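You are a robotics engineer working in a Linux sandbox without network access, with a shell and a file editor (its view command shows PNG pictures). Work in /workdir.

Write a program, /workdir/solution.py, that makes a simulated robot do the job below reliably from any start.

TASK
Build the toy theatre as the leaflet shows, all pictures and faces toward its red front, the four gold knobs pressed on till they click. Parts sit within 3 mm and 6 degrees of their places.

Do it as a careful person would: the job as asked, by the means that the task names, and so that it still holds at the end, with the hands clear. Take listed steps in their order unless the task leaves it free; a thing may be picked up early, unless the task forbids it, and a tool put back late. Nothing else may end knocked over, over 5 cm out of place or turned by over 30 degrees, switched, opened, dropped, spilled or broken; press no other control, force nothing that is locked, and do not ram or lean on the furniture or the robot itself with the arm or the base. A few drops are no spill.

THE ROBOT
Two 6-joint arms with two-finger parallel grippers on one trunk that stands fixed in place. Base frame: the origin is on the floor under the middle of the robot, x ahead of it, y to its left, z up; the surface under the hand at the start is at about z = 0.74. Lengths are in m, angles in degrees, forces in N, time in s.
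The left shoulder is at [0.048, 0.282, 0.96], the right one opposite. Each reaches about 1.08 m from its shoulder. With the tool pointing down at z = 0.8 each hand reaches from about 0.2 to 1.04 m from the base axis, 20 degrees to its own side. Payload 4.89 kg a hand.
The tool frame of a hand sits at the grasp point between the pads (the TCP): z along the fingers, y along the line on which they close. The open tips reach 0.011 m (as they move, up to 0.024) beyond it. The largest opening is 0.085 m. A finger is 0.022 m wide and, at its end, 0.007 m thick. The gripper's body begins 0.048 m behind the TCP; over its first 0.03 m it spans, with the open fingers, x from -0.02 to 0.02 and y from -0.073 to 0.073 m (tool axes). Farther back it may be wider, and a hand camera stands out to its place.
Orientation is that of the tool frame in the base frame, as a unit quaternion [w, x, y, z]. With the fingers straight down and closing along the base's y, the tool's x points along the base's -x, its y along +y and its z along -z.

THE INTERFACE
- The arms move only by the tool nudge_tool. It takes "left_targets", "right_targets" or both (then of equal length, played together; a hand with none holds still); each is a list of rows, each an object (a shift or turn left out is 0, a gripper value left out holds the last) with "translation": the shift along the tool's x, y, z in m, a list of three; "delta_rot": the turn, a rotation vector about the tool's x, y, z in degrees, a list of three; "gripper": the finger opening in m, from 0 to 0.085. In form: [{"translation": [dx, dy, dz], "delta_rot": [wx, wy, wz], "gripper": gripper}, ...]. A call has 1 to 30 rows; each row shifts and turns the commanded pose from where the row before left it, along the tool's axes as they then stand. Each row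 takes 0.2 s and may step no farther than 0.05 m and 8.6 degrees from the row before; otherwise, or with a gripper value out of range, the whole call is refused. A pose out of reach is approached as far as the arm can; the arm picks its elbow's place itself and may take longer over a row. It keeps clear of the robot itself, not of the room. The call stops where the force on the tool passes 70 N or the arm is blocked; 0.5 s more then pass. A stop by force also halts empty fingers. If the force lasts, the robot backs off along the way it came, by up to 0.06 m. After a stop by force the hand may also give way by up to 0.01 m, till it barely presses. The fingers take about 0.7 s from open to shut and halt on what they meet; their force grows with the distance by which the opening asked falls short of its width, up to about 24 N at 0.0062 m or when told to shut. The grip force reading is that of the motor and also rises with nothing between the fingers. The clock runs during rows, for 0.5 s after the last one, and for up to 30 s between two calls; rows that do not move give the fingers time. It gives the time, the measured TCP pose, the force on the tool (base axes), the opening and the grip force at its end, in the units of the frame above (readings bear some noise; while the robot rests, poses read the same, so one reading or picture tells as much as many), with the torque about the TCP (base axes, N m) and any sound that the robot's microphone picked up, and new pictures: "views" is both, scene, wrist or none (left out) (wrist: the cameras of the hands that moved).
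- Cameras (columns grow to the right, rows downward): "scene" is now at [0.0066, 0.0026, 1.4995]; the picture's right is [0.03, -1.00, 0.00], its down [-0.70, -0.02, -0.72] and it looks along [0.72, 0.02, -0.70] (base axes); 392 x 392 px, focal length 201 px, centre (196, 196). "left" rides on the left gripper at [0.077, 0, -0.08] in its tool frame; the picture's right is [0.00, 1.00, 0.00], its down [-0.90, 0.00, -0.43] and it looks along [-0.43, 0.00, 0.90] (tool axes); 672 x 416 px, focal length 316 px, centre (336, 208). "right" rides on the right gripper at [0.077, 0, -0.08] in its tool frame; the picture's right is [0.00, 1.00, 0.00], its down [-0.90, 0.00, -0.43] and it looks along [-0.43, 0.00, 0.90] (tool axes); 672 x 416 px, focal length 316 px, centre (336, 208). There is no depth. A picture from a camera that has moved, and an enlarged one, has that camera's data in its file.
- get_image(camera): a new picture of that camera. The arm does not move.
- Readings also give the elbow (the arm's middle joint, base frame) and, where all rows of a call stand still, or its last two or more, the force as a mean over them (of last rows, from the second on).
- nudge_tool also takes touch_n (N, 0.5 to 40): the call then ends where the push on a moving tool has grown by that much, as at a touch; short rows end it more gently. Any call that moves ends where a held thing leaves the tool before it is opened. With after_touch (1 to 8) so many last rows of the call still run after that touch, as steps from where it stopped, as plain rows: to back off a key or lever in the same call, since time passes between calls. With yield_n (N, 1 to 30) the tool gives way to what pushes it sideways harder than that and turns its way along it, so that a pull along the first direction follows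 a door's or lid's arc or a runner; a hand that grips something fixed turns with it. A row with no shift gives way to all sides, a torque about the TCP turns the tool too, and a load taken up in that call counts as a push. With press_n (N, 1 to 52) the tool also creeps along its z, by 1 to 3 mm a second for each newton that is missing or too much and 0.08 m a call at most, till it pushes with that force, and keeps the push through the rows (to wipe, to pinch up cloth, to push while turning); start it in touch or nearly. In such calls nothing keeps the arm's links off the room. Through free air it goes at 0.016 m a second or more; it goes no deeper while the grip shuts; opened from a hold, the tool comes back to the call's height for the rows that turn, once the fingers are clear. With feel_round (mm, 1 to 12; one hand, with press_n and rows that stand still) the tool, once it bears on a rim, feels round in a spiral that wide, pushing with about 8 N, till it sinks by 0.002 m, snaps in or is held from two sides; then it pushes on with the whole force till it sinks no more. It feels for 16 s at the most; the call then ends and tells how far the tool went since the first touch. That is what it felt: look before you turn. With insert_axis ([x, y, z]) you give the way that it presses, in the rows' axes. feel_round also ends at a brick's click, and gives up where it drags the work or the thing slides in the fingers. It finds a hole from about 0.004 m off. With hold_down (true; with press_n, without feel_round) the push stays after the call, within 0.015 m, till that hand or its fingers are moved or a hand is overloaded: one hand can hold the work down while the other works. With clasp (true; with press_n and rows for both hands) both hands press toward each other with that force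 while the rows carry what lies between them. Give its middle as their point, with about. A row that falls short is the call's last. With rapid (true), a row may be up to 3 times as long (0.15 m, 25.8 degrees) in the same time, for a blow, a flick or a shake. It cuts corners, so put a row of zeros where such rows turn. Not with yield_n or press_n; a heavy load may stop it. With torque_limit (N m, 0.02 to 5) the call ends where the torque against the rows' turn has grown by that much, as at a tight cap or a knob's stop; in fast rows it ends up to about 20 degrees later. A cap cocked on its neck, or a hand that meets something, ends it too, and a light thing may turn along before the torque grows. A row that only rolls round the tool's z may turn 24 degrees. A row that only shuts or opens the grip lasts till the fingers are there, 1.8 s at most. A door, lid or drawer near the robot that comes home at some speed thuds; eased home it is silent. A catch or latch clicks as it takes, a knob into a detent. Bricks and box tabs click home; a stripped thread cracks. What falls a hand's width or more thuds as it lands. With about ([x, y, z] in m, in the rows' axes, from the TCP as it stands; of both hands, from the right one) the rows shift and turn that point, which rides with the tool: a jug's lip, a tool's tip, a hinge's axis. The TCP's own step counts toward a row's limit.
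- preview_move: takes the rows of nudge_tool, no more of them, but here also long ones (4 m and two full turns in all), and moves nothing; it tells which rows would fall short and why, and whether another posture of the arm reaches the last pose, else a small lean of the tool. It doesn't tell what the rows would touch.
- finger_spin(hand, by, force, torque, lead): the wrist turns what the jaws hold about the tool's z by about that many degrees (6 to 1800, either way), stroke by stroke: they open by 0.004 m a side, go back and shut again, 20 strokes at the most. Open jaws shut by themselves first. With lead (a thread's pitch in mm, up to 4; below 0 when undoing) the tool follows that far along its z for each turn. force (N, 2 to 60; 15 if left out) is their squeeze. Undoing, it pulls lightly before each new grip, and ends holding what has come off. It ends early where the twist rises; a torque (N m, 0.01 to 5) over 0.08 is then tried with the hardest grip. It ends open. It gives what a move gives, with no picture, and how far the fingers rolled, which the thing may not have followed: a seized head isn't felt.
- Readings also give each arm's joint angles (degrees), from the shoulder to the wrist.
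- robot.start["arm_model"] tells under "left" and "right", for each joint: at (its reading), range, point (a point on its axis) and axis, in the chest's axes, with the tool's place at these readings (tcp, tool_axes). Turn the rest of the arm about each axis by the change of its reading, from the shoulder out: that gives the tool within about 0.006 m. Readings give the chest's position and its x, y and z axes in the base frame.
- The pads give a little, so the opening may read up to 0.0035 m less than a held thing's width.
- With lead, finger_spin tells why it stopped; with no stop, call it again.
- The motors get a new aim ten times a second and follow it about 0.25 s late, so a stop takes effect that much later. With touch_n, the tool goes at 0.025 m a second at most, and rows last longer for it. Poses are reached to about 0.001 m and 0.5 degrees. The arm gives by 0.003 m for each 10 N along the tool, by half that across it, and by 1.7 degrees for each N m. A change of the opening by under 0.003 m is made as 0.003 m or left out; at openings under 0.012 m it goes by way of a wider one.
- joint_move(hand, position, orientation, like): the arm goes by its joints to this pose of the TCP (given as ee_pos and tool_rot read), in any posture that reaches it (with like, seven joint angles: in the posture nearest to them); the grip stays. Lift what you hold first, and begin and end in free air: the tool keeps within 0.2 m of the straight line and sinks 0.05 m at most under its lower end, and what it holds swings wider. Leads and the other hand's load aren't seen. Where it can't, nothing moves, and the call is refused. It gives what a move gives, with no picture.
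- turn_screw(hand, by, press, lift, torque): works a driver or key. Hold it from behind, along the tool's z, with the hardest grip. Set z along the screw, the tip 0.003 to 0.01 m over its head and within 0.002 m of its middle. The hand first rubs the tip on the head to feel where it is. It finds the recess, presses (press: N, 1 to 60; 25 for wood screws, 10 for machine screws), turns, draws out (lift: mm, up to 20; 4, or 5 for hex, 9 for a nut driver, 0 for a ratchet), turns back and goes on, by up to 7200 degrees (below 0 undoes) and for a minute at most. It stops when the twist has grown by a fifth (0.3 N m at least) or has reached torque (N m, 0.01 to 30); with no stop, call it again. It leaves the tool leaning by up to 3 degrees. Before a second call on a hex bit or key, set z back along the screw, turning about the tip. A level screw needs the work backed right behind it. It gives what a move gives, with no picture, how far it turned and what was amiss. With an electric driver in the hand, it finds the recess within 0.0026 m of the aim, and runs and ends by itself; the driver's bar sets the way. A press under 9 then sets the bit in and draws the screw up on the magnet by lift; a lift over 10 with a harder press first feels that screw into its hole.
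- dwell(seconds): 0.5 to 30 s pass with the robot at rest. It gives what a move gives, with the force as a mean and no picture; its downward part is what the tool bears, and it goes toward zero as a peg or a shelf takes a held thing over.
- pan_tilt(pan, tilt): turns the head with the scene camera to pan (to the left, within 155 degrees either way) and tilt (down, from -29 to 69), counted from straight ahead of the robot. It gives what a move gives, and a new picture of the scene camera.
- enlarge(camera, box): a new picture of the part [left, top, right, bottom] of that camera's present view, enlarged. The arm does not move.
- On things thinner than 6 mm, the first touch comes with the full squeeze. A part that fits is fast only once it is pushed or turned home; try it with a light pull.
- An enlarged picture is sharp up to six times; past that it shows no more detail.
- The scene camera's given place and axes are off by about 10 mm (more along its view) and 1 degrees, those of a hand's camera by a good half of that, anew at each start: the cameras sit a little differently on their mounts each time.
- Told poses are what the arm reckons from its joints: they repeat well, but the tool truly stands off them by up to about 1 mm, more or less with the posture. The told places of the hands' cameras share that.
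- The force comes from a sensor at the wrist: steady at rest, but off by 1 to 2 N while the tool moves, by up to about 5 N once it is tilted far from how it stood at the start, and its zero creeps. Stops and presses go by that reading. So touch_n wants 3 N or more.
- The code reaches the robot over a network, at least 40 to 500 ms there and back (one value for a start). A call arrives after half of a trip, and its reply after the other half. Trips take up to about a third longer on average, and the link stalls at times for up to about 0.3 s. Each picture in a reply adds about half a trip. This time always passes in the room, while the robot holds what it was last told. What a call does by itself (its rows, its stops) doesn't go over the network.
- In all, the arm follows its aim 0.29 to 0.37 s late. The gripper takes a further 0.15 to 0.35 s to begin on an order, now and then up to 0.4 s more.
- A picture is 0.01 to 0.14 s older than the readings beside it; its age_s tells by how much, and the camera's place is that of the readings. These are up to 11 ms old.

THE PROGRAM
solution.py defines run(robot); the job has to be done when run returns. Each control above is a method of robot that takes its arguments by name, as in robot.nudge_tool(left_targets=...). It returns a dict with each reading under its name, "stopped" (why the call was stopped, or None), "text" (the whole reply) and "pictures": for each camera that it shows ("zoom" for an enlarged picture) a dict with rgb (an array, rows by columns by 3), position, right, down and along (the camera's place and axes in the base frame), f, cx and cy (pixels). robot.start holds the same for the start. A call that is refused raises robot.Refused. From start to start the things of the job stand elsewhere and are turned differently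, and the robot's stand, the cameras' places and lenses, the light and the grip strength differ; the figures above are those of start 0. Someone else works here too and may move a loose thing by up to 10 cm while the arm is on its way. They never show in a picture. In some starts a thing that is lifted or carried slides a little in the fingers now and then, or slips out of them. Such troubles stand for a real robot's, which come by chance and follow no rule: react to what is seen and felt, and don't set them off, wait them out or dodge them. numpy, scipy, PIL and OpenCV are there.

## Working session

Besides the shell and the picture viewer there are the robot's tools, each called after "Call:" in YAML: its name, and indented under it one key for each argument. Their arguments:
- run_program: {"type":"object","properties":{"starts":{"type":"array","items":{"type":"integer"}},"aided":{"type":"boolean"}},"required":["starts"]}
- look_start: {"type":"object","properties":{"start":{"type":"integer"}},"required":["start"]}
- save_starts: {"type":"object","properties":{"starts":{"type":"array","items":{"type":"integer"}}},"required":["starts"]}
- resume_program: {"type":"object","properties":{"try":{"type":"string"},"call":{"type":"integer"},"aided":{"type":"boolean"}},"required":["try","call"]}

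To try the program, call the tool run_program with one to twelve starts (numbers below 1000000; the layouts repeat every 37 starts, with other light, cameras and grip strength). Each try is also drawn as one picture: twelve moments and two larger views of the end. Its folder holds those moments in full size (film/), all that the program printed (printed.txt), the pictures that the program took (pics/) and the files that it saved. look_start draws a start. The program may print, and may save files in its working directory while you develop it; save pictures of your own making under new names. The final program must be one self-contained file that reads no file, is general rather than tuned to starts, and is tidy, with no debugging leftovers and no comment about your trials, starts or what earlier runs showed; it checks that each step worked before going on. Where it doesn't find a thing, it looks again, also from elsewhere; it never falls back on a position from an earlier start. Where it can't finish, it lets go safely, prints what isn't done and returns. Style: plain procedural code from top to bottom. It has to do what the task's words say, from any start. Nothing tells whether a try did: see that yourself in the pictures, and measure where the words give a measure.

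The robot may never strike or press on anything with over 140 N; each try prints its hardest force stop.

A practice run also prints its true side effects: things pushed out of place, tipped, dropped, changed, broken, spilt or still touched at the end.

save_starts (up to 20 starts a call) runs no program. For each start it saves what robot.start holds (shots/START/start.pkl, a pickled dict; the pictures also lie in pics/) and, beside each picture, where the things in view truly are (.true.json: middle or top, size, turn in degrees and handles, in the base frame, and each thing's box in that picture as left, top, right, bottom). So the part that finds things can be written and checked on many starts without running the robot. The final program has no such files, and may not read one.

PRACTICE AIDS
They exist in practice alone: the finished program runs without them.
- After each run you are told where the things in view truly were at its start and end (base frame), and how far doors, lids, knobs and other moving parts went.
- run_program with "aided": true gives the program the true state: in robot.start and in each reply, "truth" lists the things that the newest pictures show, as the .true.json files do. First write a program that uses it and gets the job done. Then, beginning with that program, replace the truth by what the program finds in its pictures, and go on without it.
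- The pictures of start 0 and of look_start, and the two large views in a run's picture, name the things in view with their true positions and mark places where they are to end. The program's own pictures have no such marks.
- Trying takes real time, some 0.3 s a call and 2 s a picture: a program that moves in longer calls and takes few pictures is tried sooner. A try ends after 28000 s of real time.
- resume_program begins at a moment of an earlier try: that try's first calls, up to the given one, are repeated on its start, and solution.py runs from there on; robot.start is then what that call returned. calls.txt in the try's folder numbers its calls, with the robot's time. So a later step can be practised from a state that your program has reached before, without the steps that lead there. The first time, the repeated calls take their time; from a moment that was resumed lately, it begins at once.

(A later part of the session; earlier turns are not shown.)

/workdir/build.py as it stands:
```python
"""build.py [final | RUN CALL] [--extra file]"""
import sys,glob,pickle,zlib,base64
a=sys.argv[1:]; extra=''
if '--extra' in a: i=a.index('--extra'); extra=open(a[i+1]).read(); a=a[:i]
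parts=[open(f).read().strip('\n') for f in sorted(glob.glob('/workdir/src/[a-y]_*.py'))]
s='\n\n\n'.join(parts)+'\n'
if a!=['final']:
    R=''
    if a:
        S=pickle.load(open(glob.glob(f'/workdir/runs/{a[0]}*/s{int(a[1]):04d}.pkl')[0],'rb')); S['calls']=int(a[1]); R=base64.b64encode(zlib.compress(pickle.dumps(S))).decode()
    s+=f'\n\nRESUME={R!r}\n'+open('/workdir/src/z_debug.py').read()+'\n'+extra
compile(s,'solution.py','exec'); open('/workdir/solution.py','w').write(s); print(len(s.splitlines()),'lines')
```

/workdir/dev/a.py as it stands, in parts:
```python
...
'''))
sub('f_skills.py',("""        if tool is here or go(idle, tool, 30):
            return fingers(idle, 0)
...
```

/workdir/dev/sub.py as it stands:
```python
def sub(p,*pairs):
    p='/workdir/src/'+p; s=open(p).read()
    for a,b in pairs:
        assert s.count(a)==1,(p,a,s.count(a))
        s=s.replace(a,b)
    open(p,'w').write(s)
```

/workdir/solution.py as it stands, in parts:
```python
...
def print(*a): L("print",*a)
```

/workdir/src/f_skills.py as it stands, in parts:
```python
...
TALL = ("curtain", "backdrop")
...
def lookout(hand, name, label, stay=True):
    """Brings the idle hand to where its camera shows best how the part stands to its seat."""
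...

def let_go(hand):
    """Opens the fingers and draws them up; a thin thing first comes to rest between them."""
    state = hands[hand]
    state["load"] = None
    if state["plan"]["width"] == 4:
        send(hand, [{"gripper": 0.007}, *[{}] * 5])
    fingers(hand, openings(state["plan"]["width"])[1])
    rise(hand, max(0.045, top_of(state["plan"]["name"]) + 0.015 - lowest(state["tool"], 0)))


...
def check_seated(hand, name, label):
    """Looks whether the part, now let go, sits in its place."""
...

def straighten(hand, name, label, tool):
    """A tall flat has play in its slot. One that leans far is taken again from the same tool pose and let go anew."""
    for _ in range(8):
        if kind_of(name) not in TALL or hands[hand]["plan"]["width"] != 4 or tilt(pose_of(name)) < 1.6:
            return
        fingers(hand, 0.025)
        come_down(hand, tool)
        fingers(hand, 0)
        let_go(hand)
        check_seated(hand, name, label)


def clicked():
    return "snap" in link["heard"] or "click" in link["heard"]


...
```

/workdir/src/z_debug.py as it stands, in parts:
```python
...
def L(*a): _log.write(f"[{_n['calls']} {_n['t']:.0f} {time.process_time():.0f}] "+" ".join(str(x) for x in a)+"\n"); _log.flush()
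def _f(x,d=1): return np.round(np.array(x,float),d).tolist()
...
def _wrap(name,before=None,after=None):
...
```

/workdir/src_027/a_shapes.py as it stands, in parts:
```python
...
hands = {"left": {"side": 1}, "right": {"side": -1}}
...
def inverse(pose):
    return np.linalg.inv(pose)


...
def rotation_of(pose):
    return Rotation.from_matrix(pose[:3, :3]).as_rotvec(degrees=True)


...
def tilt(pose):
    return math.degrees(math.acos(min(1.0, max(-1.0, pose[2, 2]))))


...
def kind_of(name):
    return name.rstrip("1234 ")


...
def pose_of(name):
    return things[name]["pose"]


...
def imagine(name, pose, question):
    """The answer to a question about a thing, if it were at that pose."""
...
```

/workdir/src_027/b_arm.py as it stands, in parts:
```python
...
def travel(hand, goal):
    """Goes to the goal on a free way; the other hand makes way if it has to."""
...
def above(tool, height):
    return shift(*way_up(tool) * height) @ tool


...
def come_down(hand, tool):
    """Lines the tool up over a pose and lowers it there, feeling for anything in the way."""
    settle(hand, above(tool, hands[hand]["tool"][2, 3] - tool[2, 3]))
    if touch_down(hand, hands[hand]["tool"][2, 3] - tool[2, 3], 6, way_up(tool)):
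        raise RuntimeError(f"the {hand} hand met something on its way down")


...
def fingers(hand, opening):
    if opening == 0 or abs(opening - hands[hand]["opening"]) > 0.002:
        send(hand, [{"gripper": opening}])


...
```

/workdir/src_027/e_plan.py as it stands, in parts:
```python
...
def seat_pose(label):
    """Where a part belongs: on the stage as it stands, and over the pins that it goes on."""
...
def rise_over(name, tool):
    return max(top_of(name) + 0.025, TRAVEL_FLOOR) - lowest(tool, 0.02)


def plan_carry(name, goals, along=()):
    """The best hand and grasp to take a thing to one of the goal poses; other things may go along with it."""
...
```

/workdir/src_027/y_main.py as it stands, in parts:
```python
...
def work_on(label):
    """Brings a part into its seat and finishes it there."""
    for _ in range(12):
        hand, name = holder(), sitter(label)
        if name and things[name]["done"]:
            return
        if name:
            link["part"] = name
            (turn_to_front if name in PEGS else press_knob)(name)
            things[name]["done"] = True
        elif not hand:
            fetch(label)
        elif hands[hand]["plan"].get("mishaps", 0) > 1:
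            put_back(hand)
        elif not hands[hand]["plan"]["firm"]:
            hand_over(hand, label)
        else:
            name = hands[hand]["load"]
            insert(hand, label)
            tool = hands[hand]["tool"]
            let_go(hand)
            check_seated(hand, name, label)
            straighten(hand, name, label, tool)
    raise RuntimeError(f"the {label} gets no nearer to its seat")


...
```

```bash
cd /workdir; cat src/i_rescue.py
```

```text
# ---------------------------------------------------------------- taking up a part that fell

FACES, EDGES, HEIGHT = np.eye(4), turn(z=90), turn(x=90)
STAND_OFF = 0.12


def pinches(width, across, xs, zs):
    return [(width, mm(x, 0, z) @ across) for x in xs for z in zs]


PINCHES = {
    **{name: pinches(24, FACES, [0], (9, 14)) + pinches(20.5, FACES, [0], [41]) for name in PEGS},
    "knob": pinches(18, FACES, [0], (8, 12)),
    "post": pinches(14, FACES, [0], (20, 45, 75, 105, 128)),
    "toadstool": pinches(4, FACES, [0], (8, 26, 42)) + pinches(18, EDGES, [0], (3, 8, 20))
    + pinches(38, EDGES, [0], [38]),
    "hill": pinches(4, FACES, (-78, -40, 0, 40, 78), [28]) + pinches(4, FACES, (-45, 0, 45), (12, 40))
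    + pinches(50.5, HEIGHT, (-48, 48), [25]) + pinches(53.5, HEIGHT, (-25, 0, 25), [27]),
    "fir": pinches(4, FACES, [0], (12, 38, 65, 88)) + pinches(26, EDGES, [0], (7, 12)) + pinches(56, EDGES, [0], [27])
    + pinches(43, EDGES, [0], [56]),
    "apple tree": pinches(4, FACES, [0], (12, 35, 92)) + pinches(4, FACES, (-15, 15), [73])
    + pinches(26, EDGES, [0], (12, 26)) + pinches(56, EDGES, [0], [73]),
    "curtain": pinches(4, FACES, (-7, 7), (15, 50, 85, 117)) + pinches(40, EDGES, [0], (30, 55, 85, 115)),
    "backdrop": pinches(4, FACES, (-89, -82, 82, 89), (28, 70, 110))
    + pinches(4, FACES, (-40, 0, 40), (6, 13, 110, 118)),
    "back bar": pinches(22, FACES, (-95, -50, 0, 50, 95), [5]) + pinches(10, HEIGHT, (-95, -50, 50, 95), [5]),
    "gable": pinches(22, FACES, (-103, 103), [5]) + pinches(10, HEIGHT, (-103, 103), [5])
    + pinches(4, FACES, (-40, 0, 40), [34]),
}


def pinch_tools(width, wide, pinch):
    """Tool poses at a pinch: the closing line along it or some degrees more level, the tips clear of the tops."""
    slope = math.degrees(math.asin(np.clip(pinch[2, 1], -1, 1)))
    frame = shift(*pinch[:3, 3]) @ turn(z=math.degrees(math.atan2(-pinch[0, 1], pinch[1, 1])))
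    for off, spin, lean in itertools.product({round(min(a, abs(slope))) for a in (0, 15, 30, 40)}, BY_FACES, LEANS):
        tool = frame @ turn(x=slope - off * np.sign(slope)) @ turn(z=spin) @ turn(y=lean) @ DOWN
        tool = tool @ shift(z=0.007 + width / 2000 * math.sin(math.radians(off)) - fingertip(width / 1000))
        low = min(lowest(tool, width / 1000), lowest(tool, wide))
        for lift in set(np.maximum(LEVELS + 0.001 - low, 0)) if tool[2, 2] < -0.45 else ():
            yield above(tool, lift), off * np.sign(slope), frame


def loose_takes(name):
    """The ways in which a hand can take a fallen part, the best first."""
    form, pose, takes = shape_of(name), pose_of(name), []
    around = {hand: obstacles(hand, [name], True) for hand in hands}
    for width, pinch in PINCHES[kind_of(name)]:
        pinch, shut = pose @ pinch, width / 1000
        wide = max(width + 12, 20 if abs(pinch[2, 1]) > 0.9 else 26) / 1000
        for tool, off, frame in pinch_tools(width, wide, pinch):
            contacts = carry(inverse(tool) @ pinch, np.outer((-1, 1), (0, shut / 2, 0)))
            bite = min(fingertip(shut) - contacts[:, 2].max(), 0.009 - np.abs(contacts[:, 0]).max())
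            aligned = frame @ turn(x=-off * (width < 12)) @ inverse(frame) @ pose
            if (bite < 0.0003 or gap(gripper(shut), tool, cloud_of(name, aligned)) < -0.002
                    or min(gap(gripper(wide), above(tool, up), cloud_of(name)) for up in (0, 0.015, 0.03)) < 0.002):
                continue
            cost = (abs(off) / 70 + 0.3 * (tilt(tool @ DOWN) / 45) ** 2 + 0.25 * max(0, 1 - bite / 0.005)
                    + 1.5 * length(pinch[:3, 3] - middle_of(name)))
            shallow = np.abs(lowest(tool, shut) - LEVELS).min() < 0.0012 and bite < 0.004
            for hand in hands:
                worth = ease(hand, tool, wide, rise_over(name, tool), around[hand])
                if worth > -0.5 and min(ease(hand, tool, shut, up, around[hand]) for up in (0.02, 0.045)) > -0.5:
                    takes.append({"worth": worth - cost - twist(hand, tool) - tried(hand, tool), "hand": hand,
                                  "name": name, "reach": inverse(pose) @ tool, "hold": inverse(tool) @ aligned,
                                  "width": width, "wide": wide, "firm": bite > 0.004 and abs(off) < 8,
                                  "shallow": shallow})
    return sorted(takes, key=lambda take: -take["worth"])


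def best_move(takes, goals):
    """The take that serves one of the goal poses best; without one, it names no hand."""
    best = {"worth": -1.5}
    around = {hand: obstacles(hand, [take["name"] for take in takes], True) for hand in hands}
    for take, goal in itertools.product(takes, goals):
        hand, tool = take["hand"], goal @ inverse(take["hold"])
        cost = 0.3 * (tilt(tool @ DOWN) / 45) ** 2
        if tool[2, 2] < -0.53 and take["worth"] - cost > best["worth"]:
            sunk = max(TABLE + 0.001 - lowest(tool, take["width"] / 1000), 0)
            raised = shift(z=min(sunk, 0.007)) @ tool
            end = ease(hand, raised, openings(take["width"])[1], 0.05, around[hand]) - 100 * sunk
            worth = take["worth"] - cost - 0.6 * (1 - end) - twist(hand, tool)
            if end > -0.5 and worth > best["worth"]:
                best = {**take, "worth": worth, "goal": goal}
    return best


def seat_holds(hand, label):
    """The holds with which that hand can seat a part, with their worth."""
    kind, around, holds = SEATS[label]["kind"], obstacles(hand, free_parts(label), True), []
    for grasp in grasps(kind, lambda width: seat_pose(label), 36):
        ends = [ease(hand, tool, openings(grasp["width"])[1], 0.05, around) for tool in grasp["tools"]]
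        for tool, end in zip(grasp["tools"], [max(ends)] * len(ends) if kind in ROUND + EITHER_WAY else ends):
            if end > -0.5:
                holds.append({"worth": end - grasp["cost"], "hold": inverse(tool) @ grasp["pose"], "hand": hand,
                              "width": grasp["width"], "wide": openings(grasp["width"])[0] - 0.008, "firm": True})
    return holds


def finger_cloud(take):
    """Points on the giving hand, as it holds the part and as it lets go, in the part's axes."""
    forms = [gripper(take["width"] / 1000), gripper(openings(take["width"])[1])]
    for form in forms:
        if "cloud" not in form:
            form["cloud"] = shape(form["solids"], 0.005)["cloud"]
    return carry(inverse(take["hold"]), np.concatenate([form["cloud"] for form in forms]))


def room_beside(giving, hold):
    return min(gap(gripper(hold["wide"]), inverse(hold["hold"]) @ shift(z=-back), giving) for back in (0, 0.025, 0.05))


def meetings(take, hold):
    """Poses for the part in free air, at which both hands reach it at ease and a fall would do least harm."""
    poses = twisted(np.hstack([chance.uniform((420, -250, 880), (880, 250, 1080), (12000, 3)),
                               Rotation.random(12000, random_state=chance).as_rotvec(degrees=True)]))
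    poses = poses @ shift(*-shape_of(take["name"])["middle"])
    perils = peril(poses[:, :3] @ [*shape_of(take["name"])["middle"], 1])
    tools = [poses @ inverse(plan["hold"]) for plan in (take, hold)]
    around = {"points": obstacles(take["hand"], [take["name"]])["points"], "arm": np.array([(0, 0, 0, 0.0)])}
    found = []
    for k in np.flatnonzero(np.maximum(tools[0][:, 2, 2], tools[1][:, 2, 2]) < -0.25):
        stands = [(plan["hand"], tool[k] @ shift(z=-back)) for back in (0, STAND_OFF)
                  for plan, tool in zip((take, hold), tools)]
        spares, rolls, balls = zip(*[posture(*stand) for stand in stands])
        if min(spares) > 0.02 and max(np.abs(rolls)) < 200:
            room = (length(balls[0][:9, None, :3] - balls[1][:9, :3]) - balls[0][:9, 3:] - balls[1][:9, 3]).min()
            leans = sum((tilt(tool @ DOWN) / 90) ** 2 for _, tool in stands[:2])
            worth = min(room / 0.25, 1) + min(min(spares) / 0.1, 1) - leans - max(np.abs(rolls)) / 400
            found.append((worth - 1.5 * perils[k], k, stands))
    form = shape_of(take["name"])
    return (poses[k] for _, k, stands in sorted(found, key=lambda f: -f[0])[:60]
            if all(clearance(*stand, 0.04, around, (form, inverse(stand[1]) @ poses[k]), TRAVEL_FLOOR - 0.03) > 0.025
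                   for stand in stands))


def handovers(take, holds):
    """Holds for the other hand that keep clear of the giving one, each with a pose to meet at."""
    giving = finger_cloud(take)
    rooms = [(room, hold) for hold in holds if (room := room_beside(giving, hold)) > 0.005]
    for _, hold in sorted(rooms, key=lambda r: -min(r[0] / 0.025, 1) - r[1]["worth"])[:4]:
        yield from ((hold, pose) for pose in itertools.islice(meetings(take, hold), 2))


def measure_in_hand(giver):
    """Finds out by both cameras how the part sits in the giving hand."""
    name, views = hands[giver]["load"], [photo(hand) for hand in hands]
    pivot = inverse(hands[giver]["hold"]) @ shift(z=fingertip(hands[giver]["opening"]) - 0.004)
    fits = [seek(name, views, pose_of(name), np.array([1, 0.5, 1, 2, 2, 1]) * size, pivot) for size in (1, 3, 6)]
    things[name]["pose"], score = max(fits, key=lambda fit: standing_out(name, views, fit[0]))
    camera = unknown((0.8, 0.8, 0.8, 0.15, 0.15, 0.15), views=[view for view in views if view["hand"] == giver])
    adjust(views, [name], [unknown((2, 2, 2, 3, 3, 3), [name], pivot=pivot), camera], (4, 3))
    if seen(name, views) < 0.45:
        raise RuntimeError(f"the {name} is not seen in the hand")
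    hands[giver]["hold"] = inverse(hands[giver]["tool"]) @ pose_of(name)


def hand_over(giver, label):
    """Passes the part to the other hand, which takes it as its seat needs."""
    taker, name = other(giver), hands[giver]["load"]
    holds = seat_holds(taker, label)

    def taking(back=0.0):
        return pose_of(name) @ inverse(hold["hold"]) @ shift(z=-back)

    for hold, meeting in handovers({**hands[giver]["plan"], "hold": hands[giver]["hold"]}, holds):
        park(taker)
        fingers(taker, hold["wide"])
        if (go(giver, meeting @ inverse(hands[giver]["hold"]), 60) and go(taker, taking(STAND_OFF), 60)
                and joints_allow(taker, [taking()])):
            break
    else:
        raise RuntimeError(f"the hands find no way to pass the {name}")
    for back in (0.045, 0.0):
        measure_in_hand(giver)
        if room_beside(finger_cloud({**hands[giver]["plan"], "hold": hands[giver]["hold"]}), hold) < 0.003:
            raise RuntimeError(f"the {name} has slid too far to be passed")
        settle(taker, taking(back + 0.04 * (back == 0)))
    if glide(taker, taking(), step=0.004, touch_n=5):
        glide(taker, hands[taker]["tool"] @ shift(z=-0.05), step=0.01)
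        raise RuntimeError(f"the {taker} hand met something on its way to the {name}")
    fingers(taker, 0)
    if not gripping(taker, hold["width"]):
        fingers(taker, hold["wide"])
        glide(taker, taking(STAND_OFF), step=0.01)
        raise RuntimeError(f"the fingers missed the {name}")
    hands[giver]["load"] = None
    hands[taker].update(load=name, plan={**hands[giver]["plan"], **hold},
                        hold=inverse(hands[taker]["tool"]) @ pose_of(name))
    centre_load(taker)
    fingers(giver, openings(hands[giver]["plan"]["width"])[1])
    glide(giver, hands[giver]["tool"] @ shift(z=-STAND_OFF), step=0.01)
    park(giver)


def plan_standing(name, takes):
    spots = free_spots(name, theatre_site(), count=5) if kind_of(name) in STANDS and takes else []
    return best_move(takes, [pose for spot in spots for pose in turned(name, spot)])


def lying_spots(name, rest):
    """Free poses on the table for a part that rests so, and the same ones end for end."""
    spots = free_spots(name, theatre_site(), shift(*-rest[:3, 3]) @ rest, 8)
    middles = [shift(*carry(place, shape_of(name)["middle"])) for place in spots]
    return spots, [middle @ turn(z=180) @ inverse(middle) @ place for middle, place in zip(middles, spots)]


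def flat_ways(name):
    kind = kind_of(name)
    return [turn(y=side * 90) if kind in ROUND else turn(x=side * (78 if kind == "gable" else 90)) for side in (1, -1)]


def move(plan):
    """Carries out a plan to put a part elsewhere, if there is one; tells whether there was."""
    if "hand" in plan:
        pick_up(plan)
        put_down(plan["hand"], plan["goal"])
    return "hand" in plan


def put_back(hand):
    """Sets down a part that cannot be seated as it is held: in its rack if it has one, else on the table."""
    name, hold = hands[hand]["load"], hands[hand]["hold"]
    takes = [{**hands[hand]["plan"], "hold": hold, "worth": 1}]
    plan = best_move(takes, [pose for _, label, slot in sockets(name) for pose in alike(kind_of(name), slot)
                             if not label and takes[0]["firm"]])
    if "hand" not in plan:
        plan = plan_standing(name, takes)
    for rest in [*flat_ways(name), takes[0]["start"], DOWN @ hold]:
        if "hand" not in plan:
            plan = best_move(takes, sum(lying_spots(name, rest), []))
    if "hand" not in plan:
        raise RuntimeError(f"no place to put the {name} down")
    put_down(hand, plan["goal"])


def plan_rescue(name, label, takes):
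    """How a fallen part gets nearer to its seat: it is taken there at once, stood on the table, or passed on."""
    direct = best_move([take for take in takes if take["firm"]], alike(kind_of(name), seat_pose(label)))
    if direct["worth"] > 0.2 and name not in PEGS:
        return direct
    standing = {**plan_standing(name, takes), "aside": True}
    if standing["worth"] > 0:
        return standing
    holds = {hand: seat_holds(other(hand), label) if kind_of(name) != "knob" and takes else [] for hand in hands}
    for take in [take for take in takes if holds[take["hand"]]][:40]:
        if next(handovers(take, holds[take["hand"]]), None):
            return {**take, "firm": False}
    return max(direct, standing, key=lambda plan: plan["worth"])


def plan_laying(name, label, takes):
    """A plan to lay the part on a free piece of the table, if possible one from which it can be rescued."""
    plans = []
    for rest in [*flat_ways(name), pose_of(name)] if takes else ():
        for spots in lying_spots(name, rest):
            options = [best_move(takes, [spot]) for spot in spots]
            plans += sorted((plan for plan in options if "hand" in plan), key=lambda plan: -plan["worth"])[:3]
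    worths = []
    for plan in plans:
        worths.append(imagine(name, plan["goal"], lambda name: plan_rescue(name, label, loose_takes(name)))["worth"])
        if worths[-1] > 0.1:
            break
    return {**plans[np.argmax(worths)], "aside": True} if plans else {}


def free_ways(name):
    """The ways on which a part can slide, those that lead farthest into the open first."""
    pose, cloud, points = pose_of(name), cloud_of(name), obstacles("left", [name])["points"]
    jam, ways = max(overlap(name, pose), 0) + 0.002, []
    for angle in range(0, 360, 15):
        for steps in range(1, 21):
            way = turn(z=angle)[:3, 0] * 0.005 * steps
            if not on_table((cloud + way)[:, :2], 0.015).all() or overlap(name, shift(*way) @ pose) > jam:
                break
            if steps in (6, 12, 20):
                room = nearest(points[points[:, 2] > cloud[:, 2].max()], cloud + way)
                rolling = length(np.cross(turn(z=angle)[:3, 0], pose[:3, 2])) * (kind_of(name) in ROUND)
                ways.append((room.mean() + 0.5 * room.min() - 0.1 * length(way) - 0.04 * rolling, way))
    return [way for _, way in sorted(ways, key=lambda w: -w[0])]


def plan_raking(name):
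    """A hand, the pose at which its shut fingertips rest on the part, and a way to draw the part along."""
    form, eye = shape_of(name), middle_of(name) + 9 * UP
    aims = carry(pose_of(name), 0.7 * chance.choice(form["cloud"], 40) + 0.3 * form["solids"][0]["middle"]) - eye
    depth, _, normal, owner = cast(eye, aims / length(aims)[:, None], [(form, pose_of(name))])
    tops = (eye + aims * (depth / length(aims))[:, None])[(owner == 0) & (normal[:, 2] > 0.8)][:8]
    around, touches = {hand: obstacles(hand, [name], True) for hand in hands}, []
    for top, hand, spin, lean in itertools.product(tops, hands, range(0, 360, 30), (0, 18, -18, 36, -36)):
        tool = shift(*top) @ turn(z=spin) @ turn(y=lean) @ DOWN @ shift(z=-fingertip(0))
        tool = shift(z=top[2] - lowest(tool, 0)) @ tool
        worth = ease(hand, tool, 0, rise_over(name, tool), around[hand])
        if worth > 0:
            cost = 5 * length(top - middle_of(name)) + (lean / 60) ** 2 + tried(hand, tool)
            touches.append((worth - cost, hand, tool))
    plans = []
    for way in free_ways(name)[:24]:
        for _, hand, tool in sorted(touches, key=lambda touch: -touch[0])[:30]:
            if all(ease(hand, shift(*way * k) @ tool, 0, 0.03, around[hand]) > 0 for k in np.linspace(1, 0.1, 10)):
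                plans.append((hand, tool, way))
                break
    if not plans:
        raise RuntimeError(f"no hand can get at the {name} where it lies")
    return next((plan for plan in plans if imagine(name, shift(*plan[2]) @ pose_of(name), loose_takes)), plans[0])


def rake(name):
    """Draws a part out of a corner in which no hand can take it."""
    if link["raked"].count(name) >= 8:
        raise RuntimeError(f"the {name} cannot be drawn to where a hand can take it")
    hand, tool, way = plan_raking(name)
    link.update(part=name, tried=[*link["tried"], (hand, tool)], raked=[*link["raked"], name])
    park(other(hand))
    fingers(hand, 0)
    travel(hand, above(tool, rise_over(name, tool)))
    come_down(hand, above(tool, 0.008))
    if not touch_down(hand, 0.014):
        raise RuntimeError(f"the {name} was not felt")
    slide(hand, way, 0.004, press_n=5, insert_axis=(-tool[2, :3]).tolist())
    rise(hand, 0.06)
    relocate(name, shift(*way) @ pose_of(name))
    lose(name)
    look_for(name, [])


def take_up(name, label):
    """Takes a fallen part to seat it or to pass it on; if neither will do, it is brought to a better place."""
    takes = loose_takes(name)
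    plan = plan_rescue(name, label, takes)
    if "hand" not in plan:
        plan = plan_laying(name, label, takes)
    if "hand" not in plan:
        rake(name)
    elif plan.get("aside"):
        move(plan)
    else:
        pick_up(plan)
```

```bash
cd /workdir; cat > /tmp/ed.py <<'E'
exec(open('/workdir/dev/sub.py').read())
s=open('/workdir/src/f_skills.py').read()
old=s[s.index('def straighten('):s.index('def clicked(')]
sub('f_skills.py',(old,'''def leans_far(name):
    return kind_of(name) in TALL and tilt(pose_of(name)) > 1.6


def straighten(name, label):
    """A flat has play in its slot: it is gripped upright by its faces and let go anew, until it stays nearly so."""
    plan = imagine(name, seat_pose(label), lambda name: plan_carry(name, [pose_of(name)]))
    if plan.get("width") != 4:
        return
    hand, tool = plan["hand"], seat_pose(label) @ plan["reach"]
    hands[hand]["plan"] = plan
    travel(hand, above(tool, rise_over(name, tool)))
    lookout(hand, name, label)
    check_seated(hand, name, label)
    for _ in range(8):
        if leans_far(name):
            fingers(hand, 0.025)
            come_down(hand, seat_pose(label) @ plan["reach"])
            fingers(hand, 0)
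            let_go(hand)
            check_seated(hand, name, label)


'''))
sub('y_main.py',('''            tool = hands[hand]["tool"]
            let_go(hand)
            check_seated(hand, name, label)
            straighten(hand, name, label, tool)
''','''            let_go(hand)
            check_seated(hand, name, label)
            if leans_far(name):
                straighten(name, label)
'''))
E
python3 /tmp/ed.py; grep -n "==" runs/027_start82/log.txt | cut -c1-50 | sed -n 1,14p; grep -n "==" runs/026_start77/log.txt | cut -c1-50| sed -n 1,14p; ls dev/x_* ; cat dev/sim.py | cut -c1-200 | head -60
```

```text
2:[56 96 14] == room
9:[69 142 20] == green doll
23:[125 270 26] == wizard
37:[175 374 33] == queen
50:[225 479 41] == hill
60:[258 547 48] == toadstool
70:[288 611 58] == apple tree
80:[322 682 65] == fir
90:[355 748 69] == left curtain
104:[403 859 81] == right curtain
114:[438 932 89] == backdrop
124:[474 1002 92] == back left post
137:[513 1094 107] == back right post
147:[545 1168 114] == front left post
2:[56 67 14] == room
18:[86 149 26] == green doll
32:[143 248 31] == wizard
46:[200 335 36] == queen
58:[245 402 41] == hill
68:[276 450 44] == toadstool
80:[305 512 47] == apple tree
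90:[332 553 50] == fir
100:[360 595 53] == left curtain
110:[389 641 56] == right curtain
124:[474 803 112] == right curtain
140:[524 919 131] == backdrop
152:[562 980 135] == back left post
162:[596 1040 142] == back right post
dev/x_drop.py
dev/x_feel.py
dev/x_rel.py
"""sim.py first last : kinematic dry run of planning and routing on made-up layouts (negative: the recorded ones)"""
exec(open('/workdir/dev/lib.py').read())
import copy,traceback
LAY=pickle.load(open('/workdir/dev/layouts.pkl','rb'))
class Robot:
    class Refused(Exception): pass
N={'calls':0}; LOG=[]
def send(hand,rows,**o):
    st=hands[hand]; N['calls']+=bool(rows)
    if o.get('touch_n')==5: link['heard']='snap'; st['tool']=shift(z=-.008)@st['tool']; return 'touch'
    for r in rows:
        if 'gripper' in r: st['opening']=r['gripper'] or (st['opening'] if st['load'] else st.pop('pending',0))
        else: st['tool']=st['tool']@shift(*r.get('translation',(0,0,0)))@turn(*r.get('delta_rot',(0,0,0)))
    if posture(hand,st['tool'])[0]<-0.004: LOG.append(f'unreachable {hand}')
    if st['load']: relocate(st['load'],st['tool']@st['hold'])
def joints_allow(h,s): return True
def look_at(*a): pass
def photo(hand,*a): return {}
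def measure(*a,**k): return .9
def doubt(*a): return 1+chance.random()
def framing(*a): return {'grippers':[]}
def seek(name,views,pose,*a,**k): return pose,.9
def adjust(*a,**k): pass
def find_stars(): pass
def look_again():
    overview()
    for n in list(GONE): look_for(n,[])
GONE={}
def lose(name): GONE[name]=things.pop(name)
def look_for(name,views): things[name]=GONE.pop(name)
def measure_in_hand(g): LOG.append('handover')
def facing(name,view):
    things[name]['looks']=things[name].get('looks',0)+1
    return heading(pose_of('stage'))+(0 if things[name]['looks']>1 else chance.uniform(-180,180))
def touch_down(hand,depth,force=4,up=UP):
    slide(hand,up*(-depth+.007*(force==4))); return force==4
_th=take_hold
def take_hold(plan):
    if 'hand' in plan:
        hands[plan['hand']]['pending']=plan['width']/1000
        if plan['worth']<0: LOG.append(f"({plan['name']} {plan['worth']:.2f})")
    _th(plan)
def print_(*a): LOG.append('!'+N['label']+': '+str(a[-1]))
def make(seed):
    rng=np.random.default_rng(abs(seed)); U=rng.uniform
    S=copy.deepcopy(LAY[-seed-1 if seed<0 else 0]); things.clear(); things.update(S['things']); link.update(S['link'],robot=Robot,tried=[],part=None,raked=[],missed=[])
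    for h in hands: hands[h].update(S['hands'][h],load=None,opening=0.); hands[h]['tool']=parking(h)
    if seed<0: return
    while True:
        T=shift(rng.choice([U(.27,.32),U(.48,.65),U(.58,.65)]),rng.choice([-.58,-.58,-.63,-.68]),TABLE)@turn(z=-90); things.clear()
        link.update(table=T,walls=[inverse(T)[a]*-1+[0,0,0,f] for a,f in ((0,.02),(1,.72))]); things['other work']={'pose':T}
        def put(n,x,y,a,gap_=.018,tries=60):
            for _ in range(tries):
                p=T@shift(-U(*x)/100,U(*y)/100)@turn(z=U(*a)+180*(n=='gable')*rng.integers(2)); c=cloud_of(n,p)
                if on_table(c[:,:2],.012).all() and nearest(np.concatenate([cloud_of(m) for m in things]),c).min()>gap_ and min(length(p[:2,3]-shoulder(h)[:2]) for h in hands)<1.045:
                    things[n]={'pose':p}
                    for part,(u,v) in IN_RACK.get(n,{}).items(): things[part]={'pose':p@mm(u,v,6),'on':n}
                    return True
        if (put('leaflet',(55,69),(43,47),(-3,10)) and put('stage',(53,64),(22,28),(0,360)) and put('left rack',(85,93),(24,27),(-17,10)) and put('right rack',(26,36),(23,32),(-22,26))
            and put('gable',(55,64) if U()<.8 else (35,70),(5,11),(-13,13)) and put('back bar',(18,38),(4,15),(-20,15))
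```

```bash
cd /workdir; python3 - <<'E'
exec(open('/workdir/dev/sub.py').read())
sub('f_skills.py',('''            fingers(hand, 0.025)
            come_down(hand, seat_pose''','''            fingers(hand, plan["wide"])
            come_down(hand, seat_pose'''))
E
cat > dev/x_flats.py <<'E'
_unf=unfinished
def unfinished(): return [l for l in _unf() if "post" not in l and "knob" not in l and l not in("gable","back bar")]
_wrap("straighten",lambda n,l:L(" straighten",n,_f(tilt(pose_of(n)),2)),lambda r,c,n,l:L(" straightened",_f(tilt(pose_of(n)),2)))
_wrap("lean_in_slot",None,lambda r,c,n,l,v:L("   lean",_f(rotation_of(inverse(seat_pose(l))@r)[0],2)))
E
sed -n 124,142p runs/026_start77/log.txt | cut -c1-150; python3 build.py 026_start77 474 --extra dev/x_flats.py
```

```text
[474 803 112] == right curtain
[474 803 112]  take up curtain 2
[474 803 126]  plan curtain 2 right lean 55 worth -0.30 w 40 loose
[478 838 126]   look 0.91 [-0.3, -1.3, 0.2] [0.0, -0.1, -0.8]
[483 857 126]   grip 40.1 [-1.1, -2.4, 1.4]
[485 860 126]  hand over from right
[489 871 127]    carry low point [301.0, 302.0, 302.0]
[494 875 128]   in hand 0.86 [0.1, 1.0, -0.2] [1.1, -0.2, 0.7] None
[499 880 128]   in hand 0.87 [0.1, 0.5, -0.1] [0.1, 0.0, 0.0] None
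[509 904 128]    carry low point [54.0]
[510 904 128]    preview right hand would fall short: row 5 (row 5: the arm would meet the other arm; short by 0.095 m and 10.0 degrees; no clear post
[514 907 130]   meas 0.95 off [-0.0, -1.0, 41.9] [0.2, -0.1, 0.5] chg [1.2, 0.3, -0.9] [0.3, -0.5, 0.1] stage [-0.0, 0.4, -0.2]
[517 910 130]   meas 0.95 off [0.1, -0.0, 16.9] [0.2, -0.2, 0.1] chg [1.1, 0.7, -0.7] [0.4, -0.5, 0.1] stage [-0.1, 0.2, -0.0]
[520 914 131]   meas 0.96 off [-0.1, -0.4, 1.0] [-0.1, -0.0, -0.0] chg [0.8, 0.4, -0.4] [0.2, -0.3, 0.1] stage [-0.2, -0.4, 0.1]
[520 914 131]   let go
[524 919 131]   meas 0.98 off [-0.0, 0.4, 0.6] [3.7, -0.2, -0.0] chg [0.2, 1.2, 0.6] [3.7, -0.2, 0.0] stage [0.1, 0.3, 0.0]
[524 919 131] == backdrop
[524 919 131]  plan backdrop left lean 5 worth 0.87 w 4
[528 926 131]   look 0.96 [1.3, 1.3, -0.0] [0.7, -0.2, 0.0]
2917 lines
```

Call:
resume_program:
  try: "026_start77"
  call: 474

```text
start 77: the program ran to its end; ended at 1023 s after 116 calls; force stops 0; side effects: none; picture: runs/028_start77/film.png
truly, at the start (base frame, m): theatre stage middle [0.835, -0.005, 0.758], turned 177.0 degrees; hill flat middle [0.808, 0.336, 0.773], turned -87.0 degrees; fir tree flat middle [0.873, 0.389, 0.801], turned -87.0 degrees; apple tree flat middle [0.878, 0.289, 0.8], turned -87.0 degrees; castle backdrop middle [0.95, 0.343, 0.808], turned -87.0 degrees; curtain flat middle [0.92, -0.207, 0.812], turned -85.0 degrees; curtain flat middle [0.929, -0.306, 0.812], turned -85.0 degrees; peg doll middle [0.722, -0.454, 0.767], turned -111.0 degrees; peg doll middle [0.788, -0.414, 0.772], turned 52.0 degrees; peg doll middle [0.884, -0.427, 0.766], turned 63.0 degrees; theatre post middle [0.835, -0.189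, 0.827], turned -85.0 degrees; theatre post middle [0.839, -0.239, 0.827], turned -85.0 degrees; theatre post middle [0.844, -0.289, 0.827], turned -85.0 degrees; theatre post middle [0.848, -0.339, 0.827], turned -85.0 degrees; star gable middle [0.653, 0.019, 0.766], turned -99.0 degrees; back bar middle [0.671, -0.272, 0.745], turned -109.0 degrees
truly, at the end (base frame, m): theatre stage middle [0.765, -0.026, 0.758], turned 177.0 degrees; toadstool flat middle [0.708, 0.001, 0.78], turned 177.0 degrees; hill flat middle [0.763, -0.06, 0.779], turned 177.0 degrees; fir tree flat middle [0.831, -0.036, 0.807], turned 177.0 degrees; apple tree flat middle [0.698, -0.031, 0.806], turned 177.0 degrees; castle backdrop middle [0.762, -0.09, 0.814], turned 177.0 degrees; curtain flat middle [0.85, 0.032, 0.818], turned 177.0 degrees; curtain flat middle [0.685, 0.04, 0.818], turned 177.0 degrees; peg doll middle [0.807, 0.007, 0.793], turned 177.0 degrees; peg doll middle [0.769, -0.024, 0.798], turned 177.0 degrees; peg doll middle [0.75, 0.027, 0.792], turned 179.0 degrees; theatre post middle [0.829, -0.19, 0.827], turned -85.0 degrees; theatre post middle [0.822, -0.243, 0.829], turned -89.0 degrees; theatre post middle [0.84, -0.289, 0.827], turned -83.0 degrees; theatre post middle [0.846, -0.339, 0.827], turned -83.0 degrees; star gable middle [0.62, 0.217, 0.766], turned -90.0 degrees
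```

```bash
cd /workdir; cut -c1-160 runs/028_start77/log.txt
```

```text
[474 0 1] == room
[474 0 5] == right curtain
[474 0 5]  take up curtain 2
[474 0 17]  plan curtain 2 right lean 55 worth -0.30 w 40 loose
[476 820 17]    preview every row is in reach
[478 824 17]   look 0.94 [-0.1, -1.2, 0.2] [0.0, -0.1, -1.0]
[483 844 17]   grip 40.1 [-1.2, -2.2, 1.1]
[485 847 17]  hand over from right
[488 855 18]    carry low point [(80, -17, 185)]
[493 860 19]   in hand 0.88 [0.1, 1.4, -0.3] [0.9, -0.1, 0.8] None
[498 867 19]   in hand 0.90 [0.1, -0.2, 0.1] [0.1, -0.0, -0.1] None
[509 898 21]    carry low point [(78, -14, 197), (83, 42, 197), (83, 42, 98), (68, 3, 75)]
[511 901 21]    preview right hand would fall short: row 5 (row 5: the arm would meet the other arm; short by 0.094 m and 10.0 degrees; no clear posture reaches
[512 901 21]    preview right hand would fall short: row 5, 6 (row 5: the arm would meet the other arm; short by 0.095 m and 10.0 degrees; no clear posture reac
[513 901 22]    preview right hand would fall short: row 6, 7 (row 6: the arm would meet the other arm; short by 0.087 m and 9.0 degrees; no clear posture reach
[514 901 22]    preview right hand would fall short: row 5, 6, 7 (row 5: the arm would meet the other arm; short by 0.004 m and 1.0 degrees; no clear posture re
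[518 904 22]   meas 0.96 off [0.6, 1.0, 41.7] [0.9, -0.6, 0.0] chg [1.2, 0.6, -1.2] [0.5, -0.5, -0.1] stage [-0.1, 0.3, -0.1]
[524 911 23]   meas 0.94 off [0.1, -0.4, 17.4] [-0.1, -0.1, 0.0] chg [1.1, 0.5, -1.3] [0.5, -0.4, -0.1] stage [0.1, 0.1, 0.0]
[527 916 24]   meas 0.93 off [-0.4, -0.8, 1.4] [-0.6, 0.2, -0.1] chg [0.5, 0.0, -0.6] [0.0, -0.2, -0.2] stage [-0.4, 0.1, 0.0]
[527 916 24]   let go
[531 920 24]   meas 0.98 off [-0.3, -0.7, 0.5] [0.6, -0.1, -0.0] chg [0.4, 0.1, 0.5] [0.6, -0.1, 0.1] stage [0.3, -0.1, 0.0]
[531 920 24]    lean 0.75
[531 920 24] == backdrop
[531 920 24]  plan backdrop left lean 5 worth 0.87 w 4
[535 928 24]   look 0.94 [0.7, 0.6, -0.2] [0.2, 0.0, 0.1]
[538 937 24]   grip 4.1 [-0.4, -0.3, 0.0]
[543 956 32]    carry low point [(94, 34, 66), (87, 38, 66), (87, 38, 163), (76, -9, 163), (76, -9, 63)]
[548 959 33]   meas 0.82 off [0.7, -0.1, 41.4] [0.3, -0.2, -0.1] chg [0.3, 0.3, 1.0] [0.2, -0.2, -0.1] stage [-0.6, -0.1, 0.0]
[555 967 33]   meas 0.88 off [-0.6, 0.4, 16.6] [0.4, -0.1, -0.1] chg [0.2, 0.5, 1.0] [0.3, -0.1, -0.0] stage [-0.1, 0.3, 0.0]
[559 973 33]    stop: row 9 (left): the force on the tool changed  [] [0.7627, -0.0909, 0.8812] [-0.4, 0.4, 0.1]
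[560 976 33]    feel [' [0.0003, 0.0002, -0.0122]'] [' it sank and bears again, or is held from two sides; the commanded pose is now the measured one']
[562 976 34]   meas 0.82 off [0.7, 1.0, 0.5] [0.3, -0.3, 0.2] chg [0.7, 1.1, 0.9] [0.5, -0.2, -0.0] stage [0.1, -0.1, -0.0]
[562 976 34]   let go
[567 982 35]   meas 0.92 off [0.6, 1.0, 0.8] [3.7, -0.4, 0.0] chg [0.2, 0.0, 0.8] [3.7, -0.4, -0.2] stage [0.3, 0.1, 0.0]
[567 982 35]    lean 3.5
[567 982 35]  straighten backdrop 3.5
[576 998 36]   meas 0.94 off [-0.3, 0.3, 1.4] [3.4, -0.1, 0.1] chg [0.3, -0.6, 1.4] [3.4, -0.1, 0.0] stage [0.5, -0.5, -0.1]
[576 998 36]    lean 3.5
[581 1010 36]   let go
[586 1015 36]   meas 0.94 off [-0.1, -0.5, 1.2] [-0.2, -0.1, -0.2] chg [0.1, -1.1, 1.2] [-0.2, -0.1, -0.2] stage [0.2, -0.2, 0.0]
[586 1015 36]    lean 0.0
[586 1015 36]  straightened 0.0
[590 1023 36] print The theatre is built.
[590 1023 36] end
```

View /workdir/runs/028_start77/film.png

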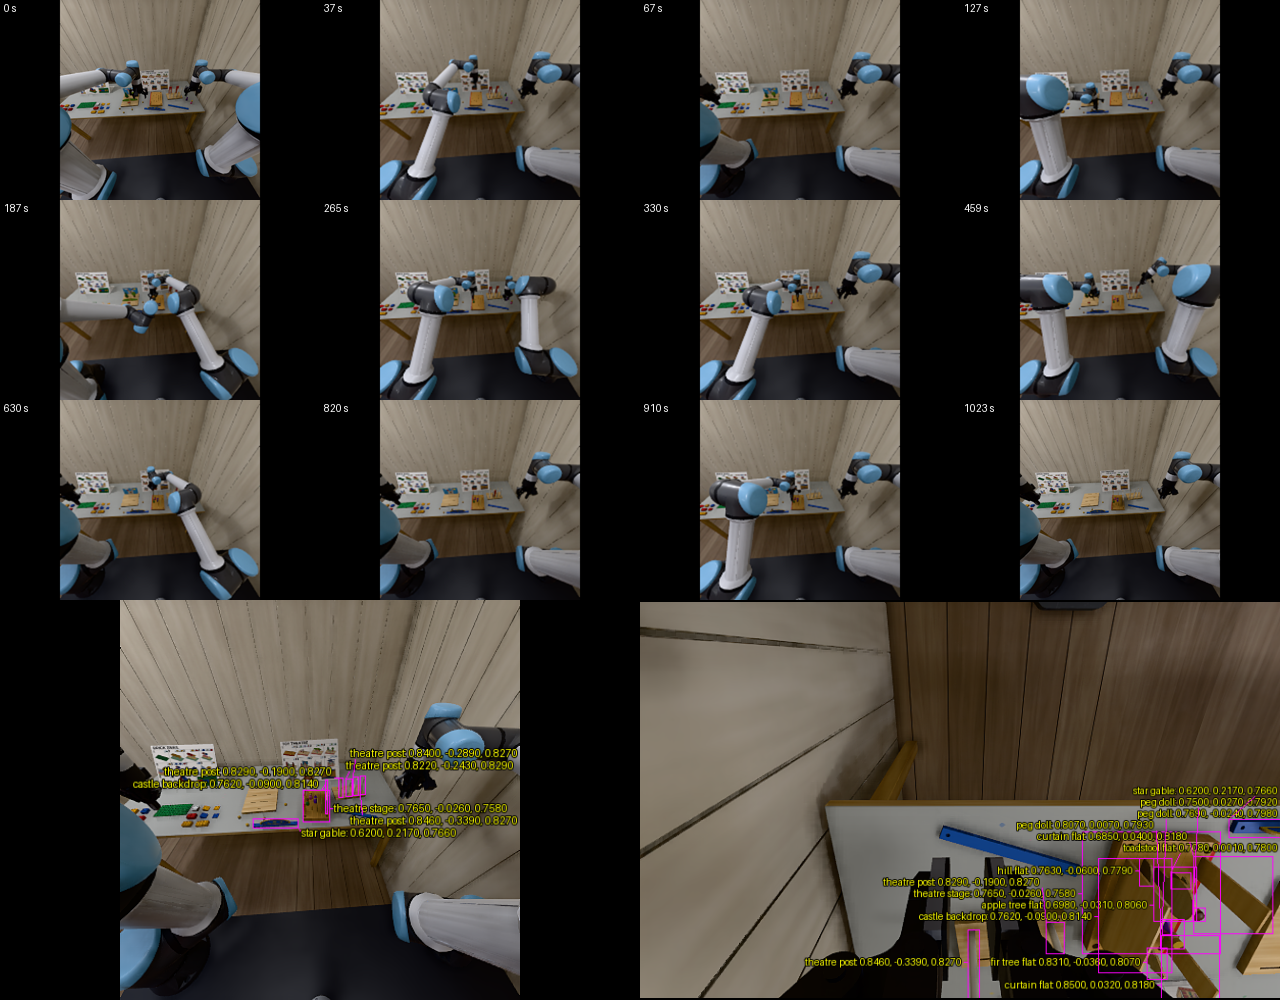

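```bash
cd /workdir; sed -n 110,125p runs/026_start77/log.txt | cut -c1-170; grep -A12 "post$" runs/026_start77/log.txt | grep -E "==|plan|look|grip|!!" | cut -c1-120; tail -3 runs/026_start77/log.txt | cut -c1-200
```

```text
[389 641 56] == right curtain
[389 641 56]  plan curtain 2 right lean 0 worth 0.97 w 4
[393 647 56]   look 0.89 [-1.5, -0.0, 0.2] [-3.2, 0.3, -0.2]
[396 656 56]   grip 4.1 [-0.1, -0.1, 0.7]
[400 662 57]    stop: row 12 (right): the held thing left the tool ['heard: thud'] [0.8185, -0.1885, 1.0705] [0.2, -0.2, 0.0]
[400 662 57] !! send the right hand lost what it held
[400 662 57] print Mishap: the right hand lost what it held
[402 665 57] -- look again
[428 689 68]   search curtain 2 6v 0.53 [0.82, -0.263, 0.756] up [0.91, 0.41, -0.02]
[450 740 88]   search curtain 2 12v 1.13 [0.838, -0.246, 0.826] up [-0.01, 0.14, 0.99]
[452 764 89]    short left 6.0 goal [0.696, -0.252, 1.048, 1.405, -26.771, 3.005] at [0.701, -0.25, 1.044, 1.976, -26.322, 3.061]
[474 803 112]   search curtain 2 18v 1.24 [0.837, -0.246, 0.825] up [-0.0, 0.13, 0.99]
[474 803 112]   enter curtain 2 {'fallen': True} [0.837, -0.246, 0.825] up [-0.0, 0.13, 0.99] low 19.0 None
[474 803 112]    missing []
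[474 803 112] == right curtain
[474 803 112]  take up curtain 2
[562 980 135] == back left post
[562 980 140]  plan post 4 right lean 12 worth 0.59 w 14
[566 990 140]   look 0.82 [-1.3, 0.2, 0.1] [0.0, -0.2, 0.0]
[572 1003 140]   grip 13.9 [0.0, -0.2, 0.3]
[596 1040 142] == back right post
[596 1040 147]  plan post 3 right lean 0 worth 0.67 w 14
[600 1048 147]   look 0.97 [-0.3, -0.2, -0.0] [-0.1, -0.0, 0.0]
[605 1061 147]   grip 13.9 [0.2, 0.3, 0.6]
[626 1088 150] == front left post
[626 1088 152]  plan post 1 right lean 18 worth 0.61 w 14
[630 1095 152]   look 0.96 [0.1, -0.2, -0.0] [0.0, 0.0, -0.0]
[634 1107 152]   grip 13.9 [-0.1, 0.1, 1.2]
[640 1117 154] !! send the right hand lost what it held
[642 1120 154] -- look again
[712 1244 195] == front left post
[712 1244 195]  plan post 1 right lean 18 worth 0.69 w 14
[716 1266 195]   look 0.88 [-1.1, -0.5, 0.0] [0.0, 0.0, -0.0]
[720 1277 195]   grip 13.6 [-0.6, -0.4, 0.9]
[741 1304 199] == front right post
[741 1304 201]  plan post 2 right lean 7 worth 0.54 w 14
[745 1310 201]   look 0.93 [0.2, 0.9, -0.1] [0.2, -0.2, 0.0]
[749 1321 201]   grip 13.9 [-0.1, -0.1, 0.6]
[768 1345 203] == back bar
[768 1345 203]  plan back bar right lean 0 worth 0.98 w 22
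[772 1352 204]   look 0.97 [1.2, -0.5, 0.0] [0.0, 0.0, -0.0]
[1913 4064 1270] print Mishap: the part for the gable was not found
[1913 4064 1270] print Not done: gable, back left knob, back right knob, front left knob, front right knob
[1913 4064 1270] end
```

```bash
cd /workdir; for d in runs/027_*; do echo $d $(stat -c '%y' $d/solution.py | cut -c12-19) $(ls -t --time-style=+%T -l $d/pics | tail -1 | awk '{print $6}') $(stat -c '%y' $d/log.txt | cut -c12-19) $(wc -l < $d/calls.txt); done; python3 build.py final; awk 'length>120{print FILENAME": "FNR}' solution.py; python3 -m pyflakes solution.py 2>&1 | head; python3 - <<'E'
import ast,re
s=open('/workdir/solution.py').read(); t=ast.parse(s)
names=[]
for n in t.body:
    if isinstance(n,ast.FunctionDef): names.append(n.name)
    if isinstance(n,ast.Assign):
        for x in n.targets: names+=[m.id for m in ast.walk(x) if isinstance(m,ast.Name)]
uses={}
for m in ast.walk(t):
    if isinstance(m,ast.Name) and isinstance(m.ctx,ast.Load): uses[m.id]=uses.get(m.id,0)+1
print('unused',[n for n in names if n not in uses],'dups',{n for n in names if names.count(n)>1})
for f in t.body:
    if isinstance(f,ast.FunctionDef):
        L={m.id for m in ast.walk(f) if isinstance(m,ast.Name) and isinstance(m.ctx,ast.Load)}
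        S={m.id for m in ast.walk(f) if isinstance(m,ast.Name) and isinstance(m.ctx,ast.Store)}|{a.arg for a in f.args.args}
        if S-L-{'_'}: print(f.name,S-L-{'_'})
print([l for l in s.splitlines() if '#' in l and not l.startswith('# ---')])
print(re.findall(r'open\(|pickle|truth|imwrite',s), s.count('print('))
E
```

```text
runs/027_start55 22:26:32 00:00:00 23:01:40 972
runs/027_start75 22:26:20 00:00:00 23:03:22 935
runs/027_start77 22:26:33 00:00:00 22:59:16 920
runs/027_start78 22:26:33 00:00:00 23:01:32 909
runs/027_start79 22:26:21 00:00:00 22:55:37 819
runs/027_start80 22:26:20 00:00:00 23:04:52 980
runs/027_start81 22:26:33 00:00:00 23:07:38 1163
runs/027_start82 22:26:20 00:00:00 23:01:37 862
2794 lines
python3.13: No module named pyflakes
unused [] dups set()
plan_view {'without'}
calibrate {'score'}
loose_takes {'form'}
measure_in_hand {'score'}
[]
[] 2
```

```bash
cd /workdir; sed -n 60,100p dev/sim.py | cut -c1-220; (timeout 500 python3 dev/sim.py 1 3 2>&1 | tail -8 | cut -c1-250)
```

```text
            and put('gable',(55,64) if U()<.8 else (35,70),(5,11),(-13,13)) and put('back bar',(18,38),(4,15),(-20,15))
            and all(put(n,(13,65),(4,50),(0,1)) for n in PEGS) and all(put(f'knob {k}',(74,106),(3,20),(0,1)) for k in (1,2,3,4))): return
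def job(seed):
    make(seed); LOG.clear(); N['calls']=0; t=time.time(); N['label']='room'; ok='ok'
    try:
        persist(make_room)
        for N['label'] in SEATS:
            if not persist(work_on,N['label']): raise RuntimeError
        for h in hands: park(h)
    except RuntimeError: ok='FAIL'
    except Exception: ok='CRASH '+traceback.format_exc()[-250:].replace(chr(10),'')
    out=[]; [out.append(l) for l in LOG if l not in out]
    sys.stdout.write(f"{seed} {ok} x{link['table'][0,3]:.2f} {N['calls']}c {time.time()-t:.0f}s {' '.join(out)}\n"); sys.stdout.flush()
if __name__=='__main__':
    print=print_
    for seed in (range(int(sys.argv[1]),int(sys.argv[2])) if len(sys.argv)==3 else map(int,sys.argv[2:] or sys.argv[1:])): job(seed)
1 FAIL x0.59 345c 67s !left curtain: 'camera'
2 FAIL x0.53 348c 47s !left curtain: 'camera'
```

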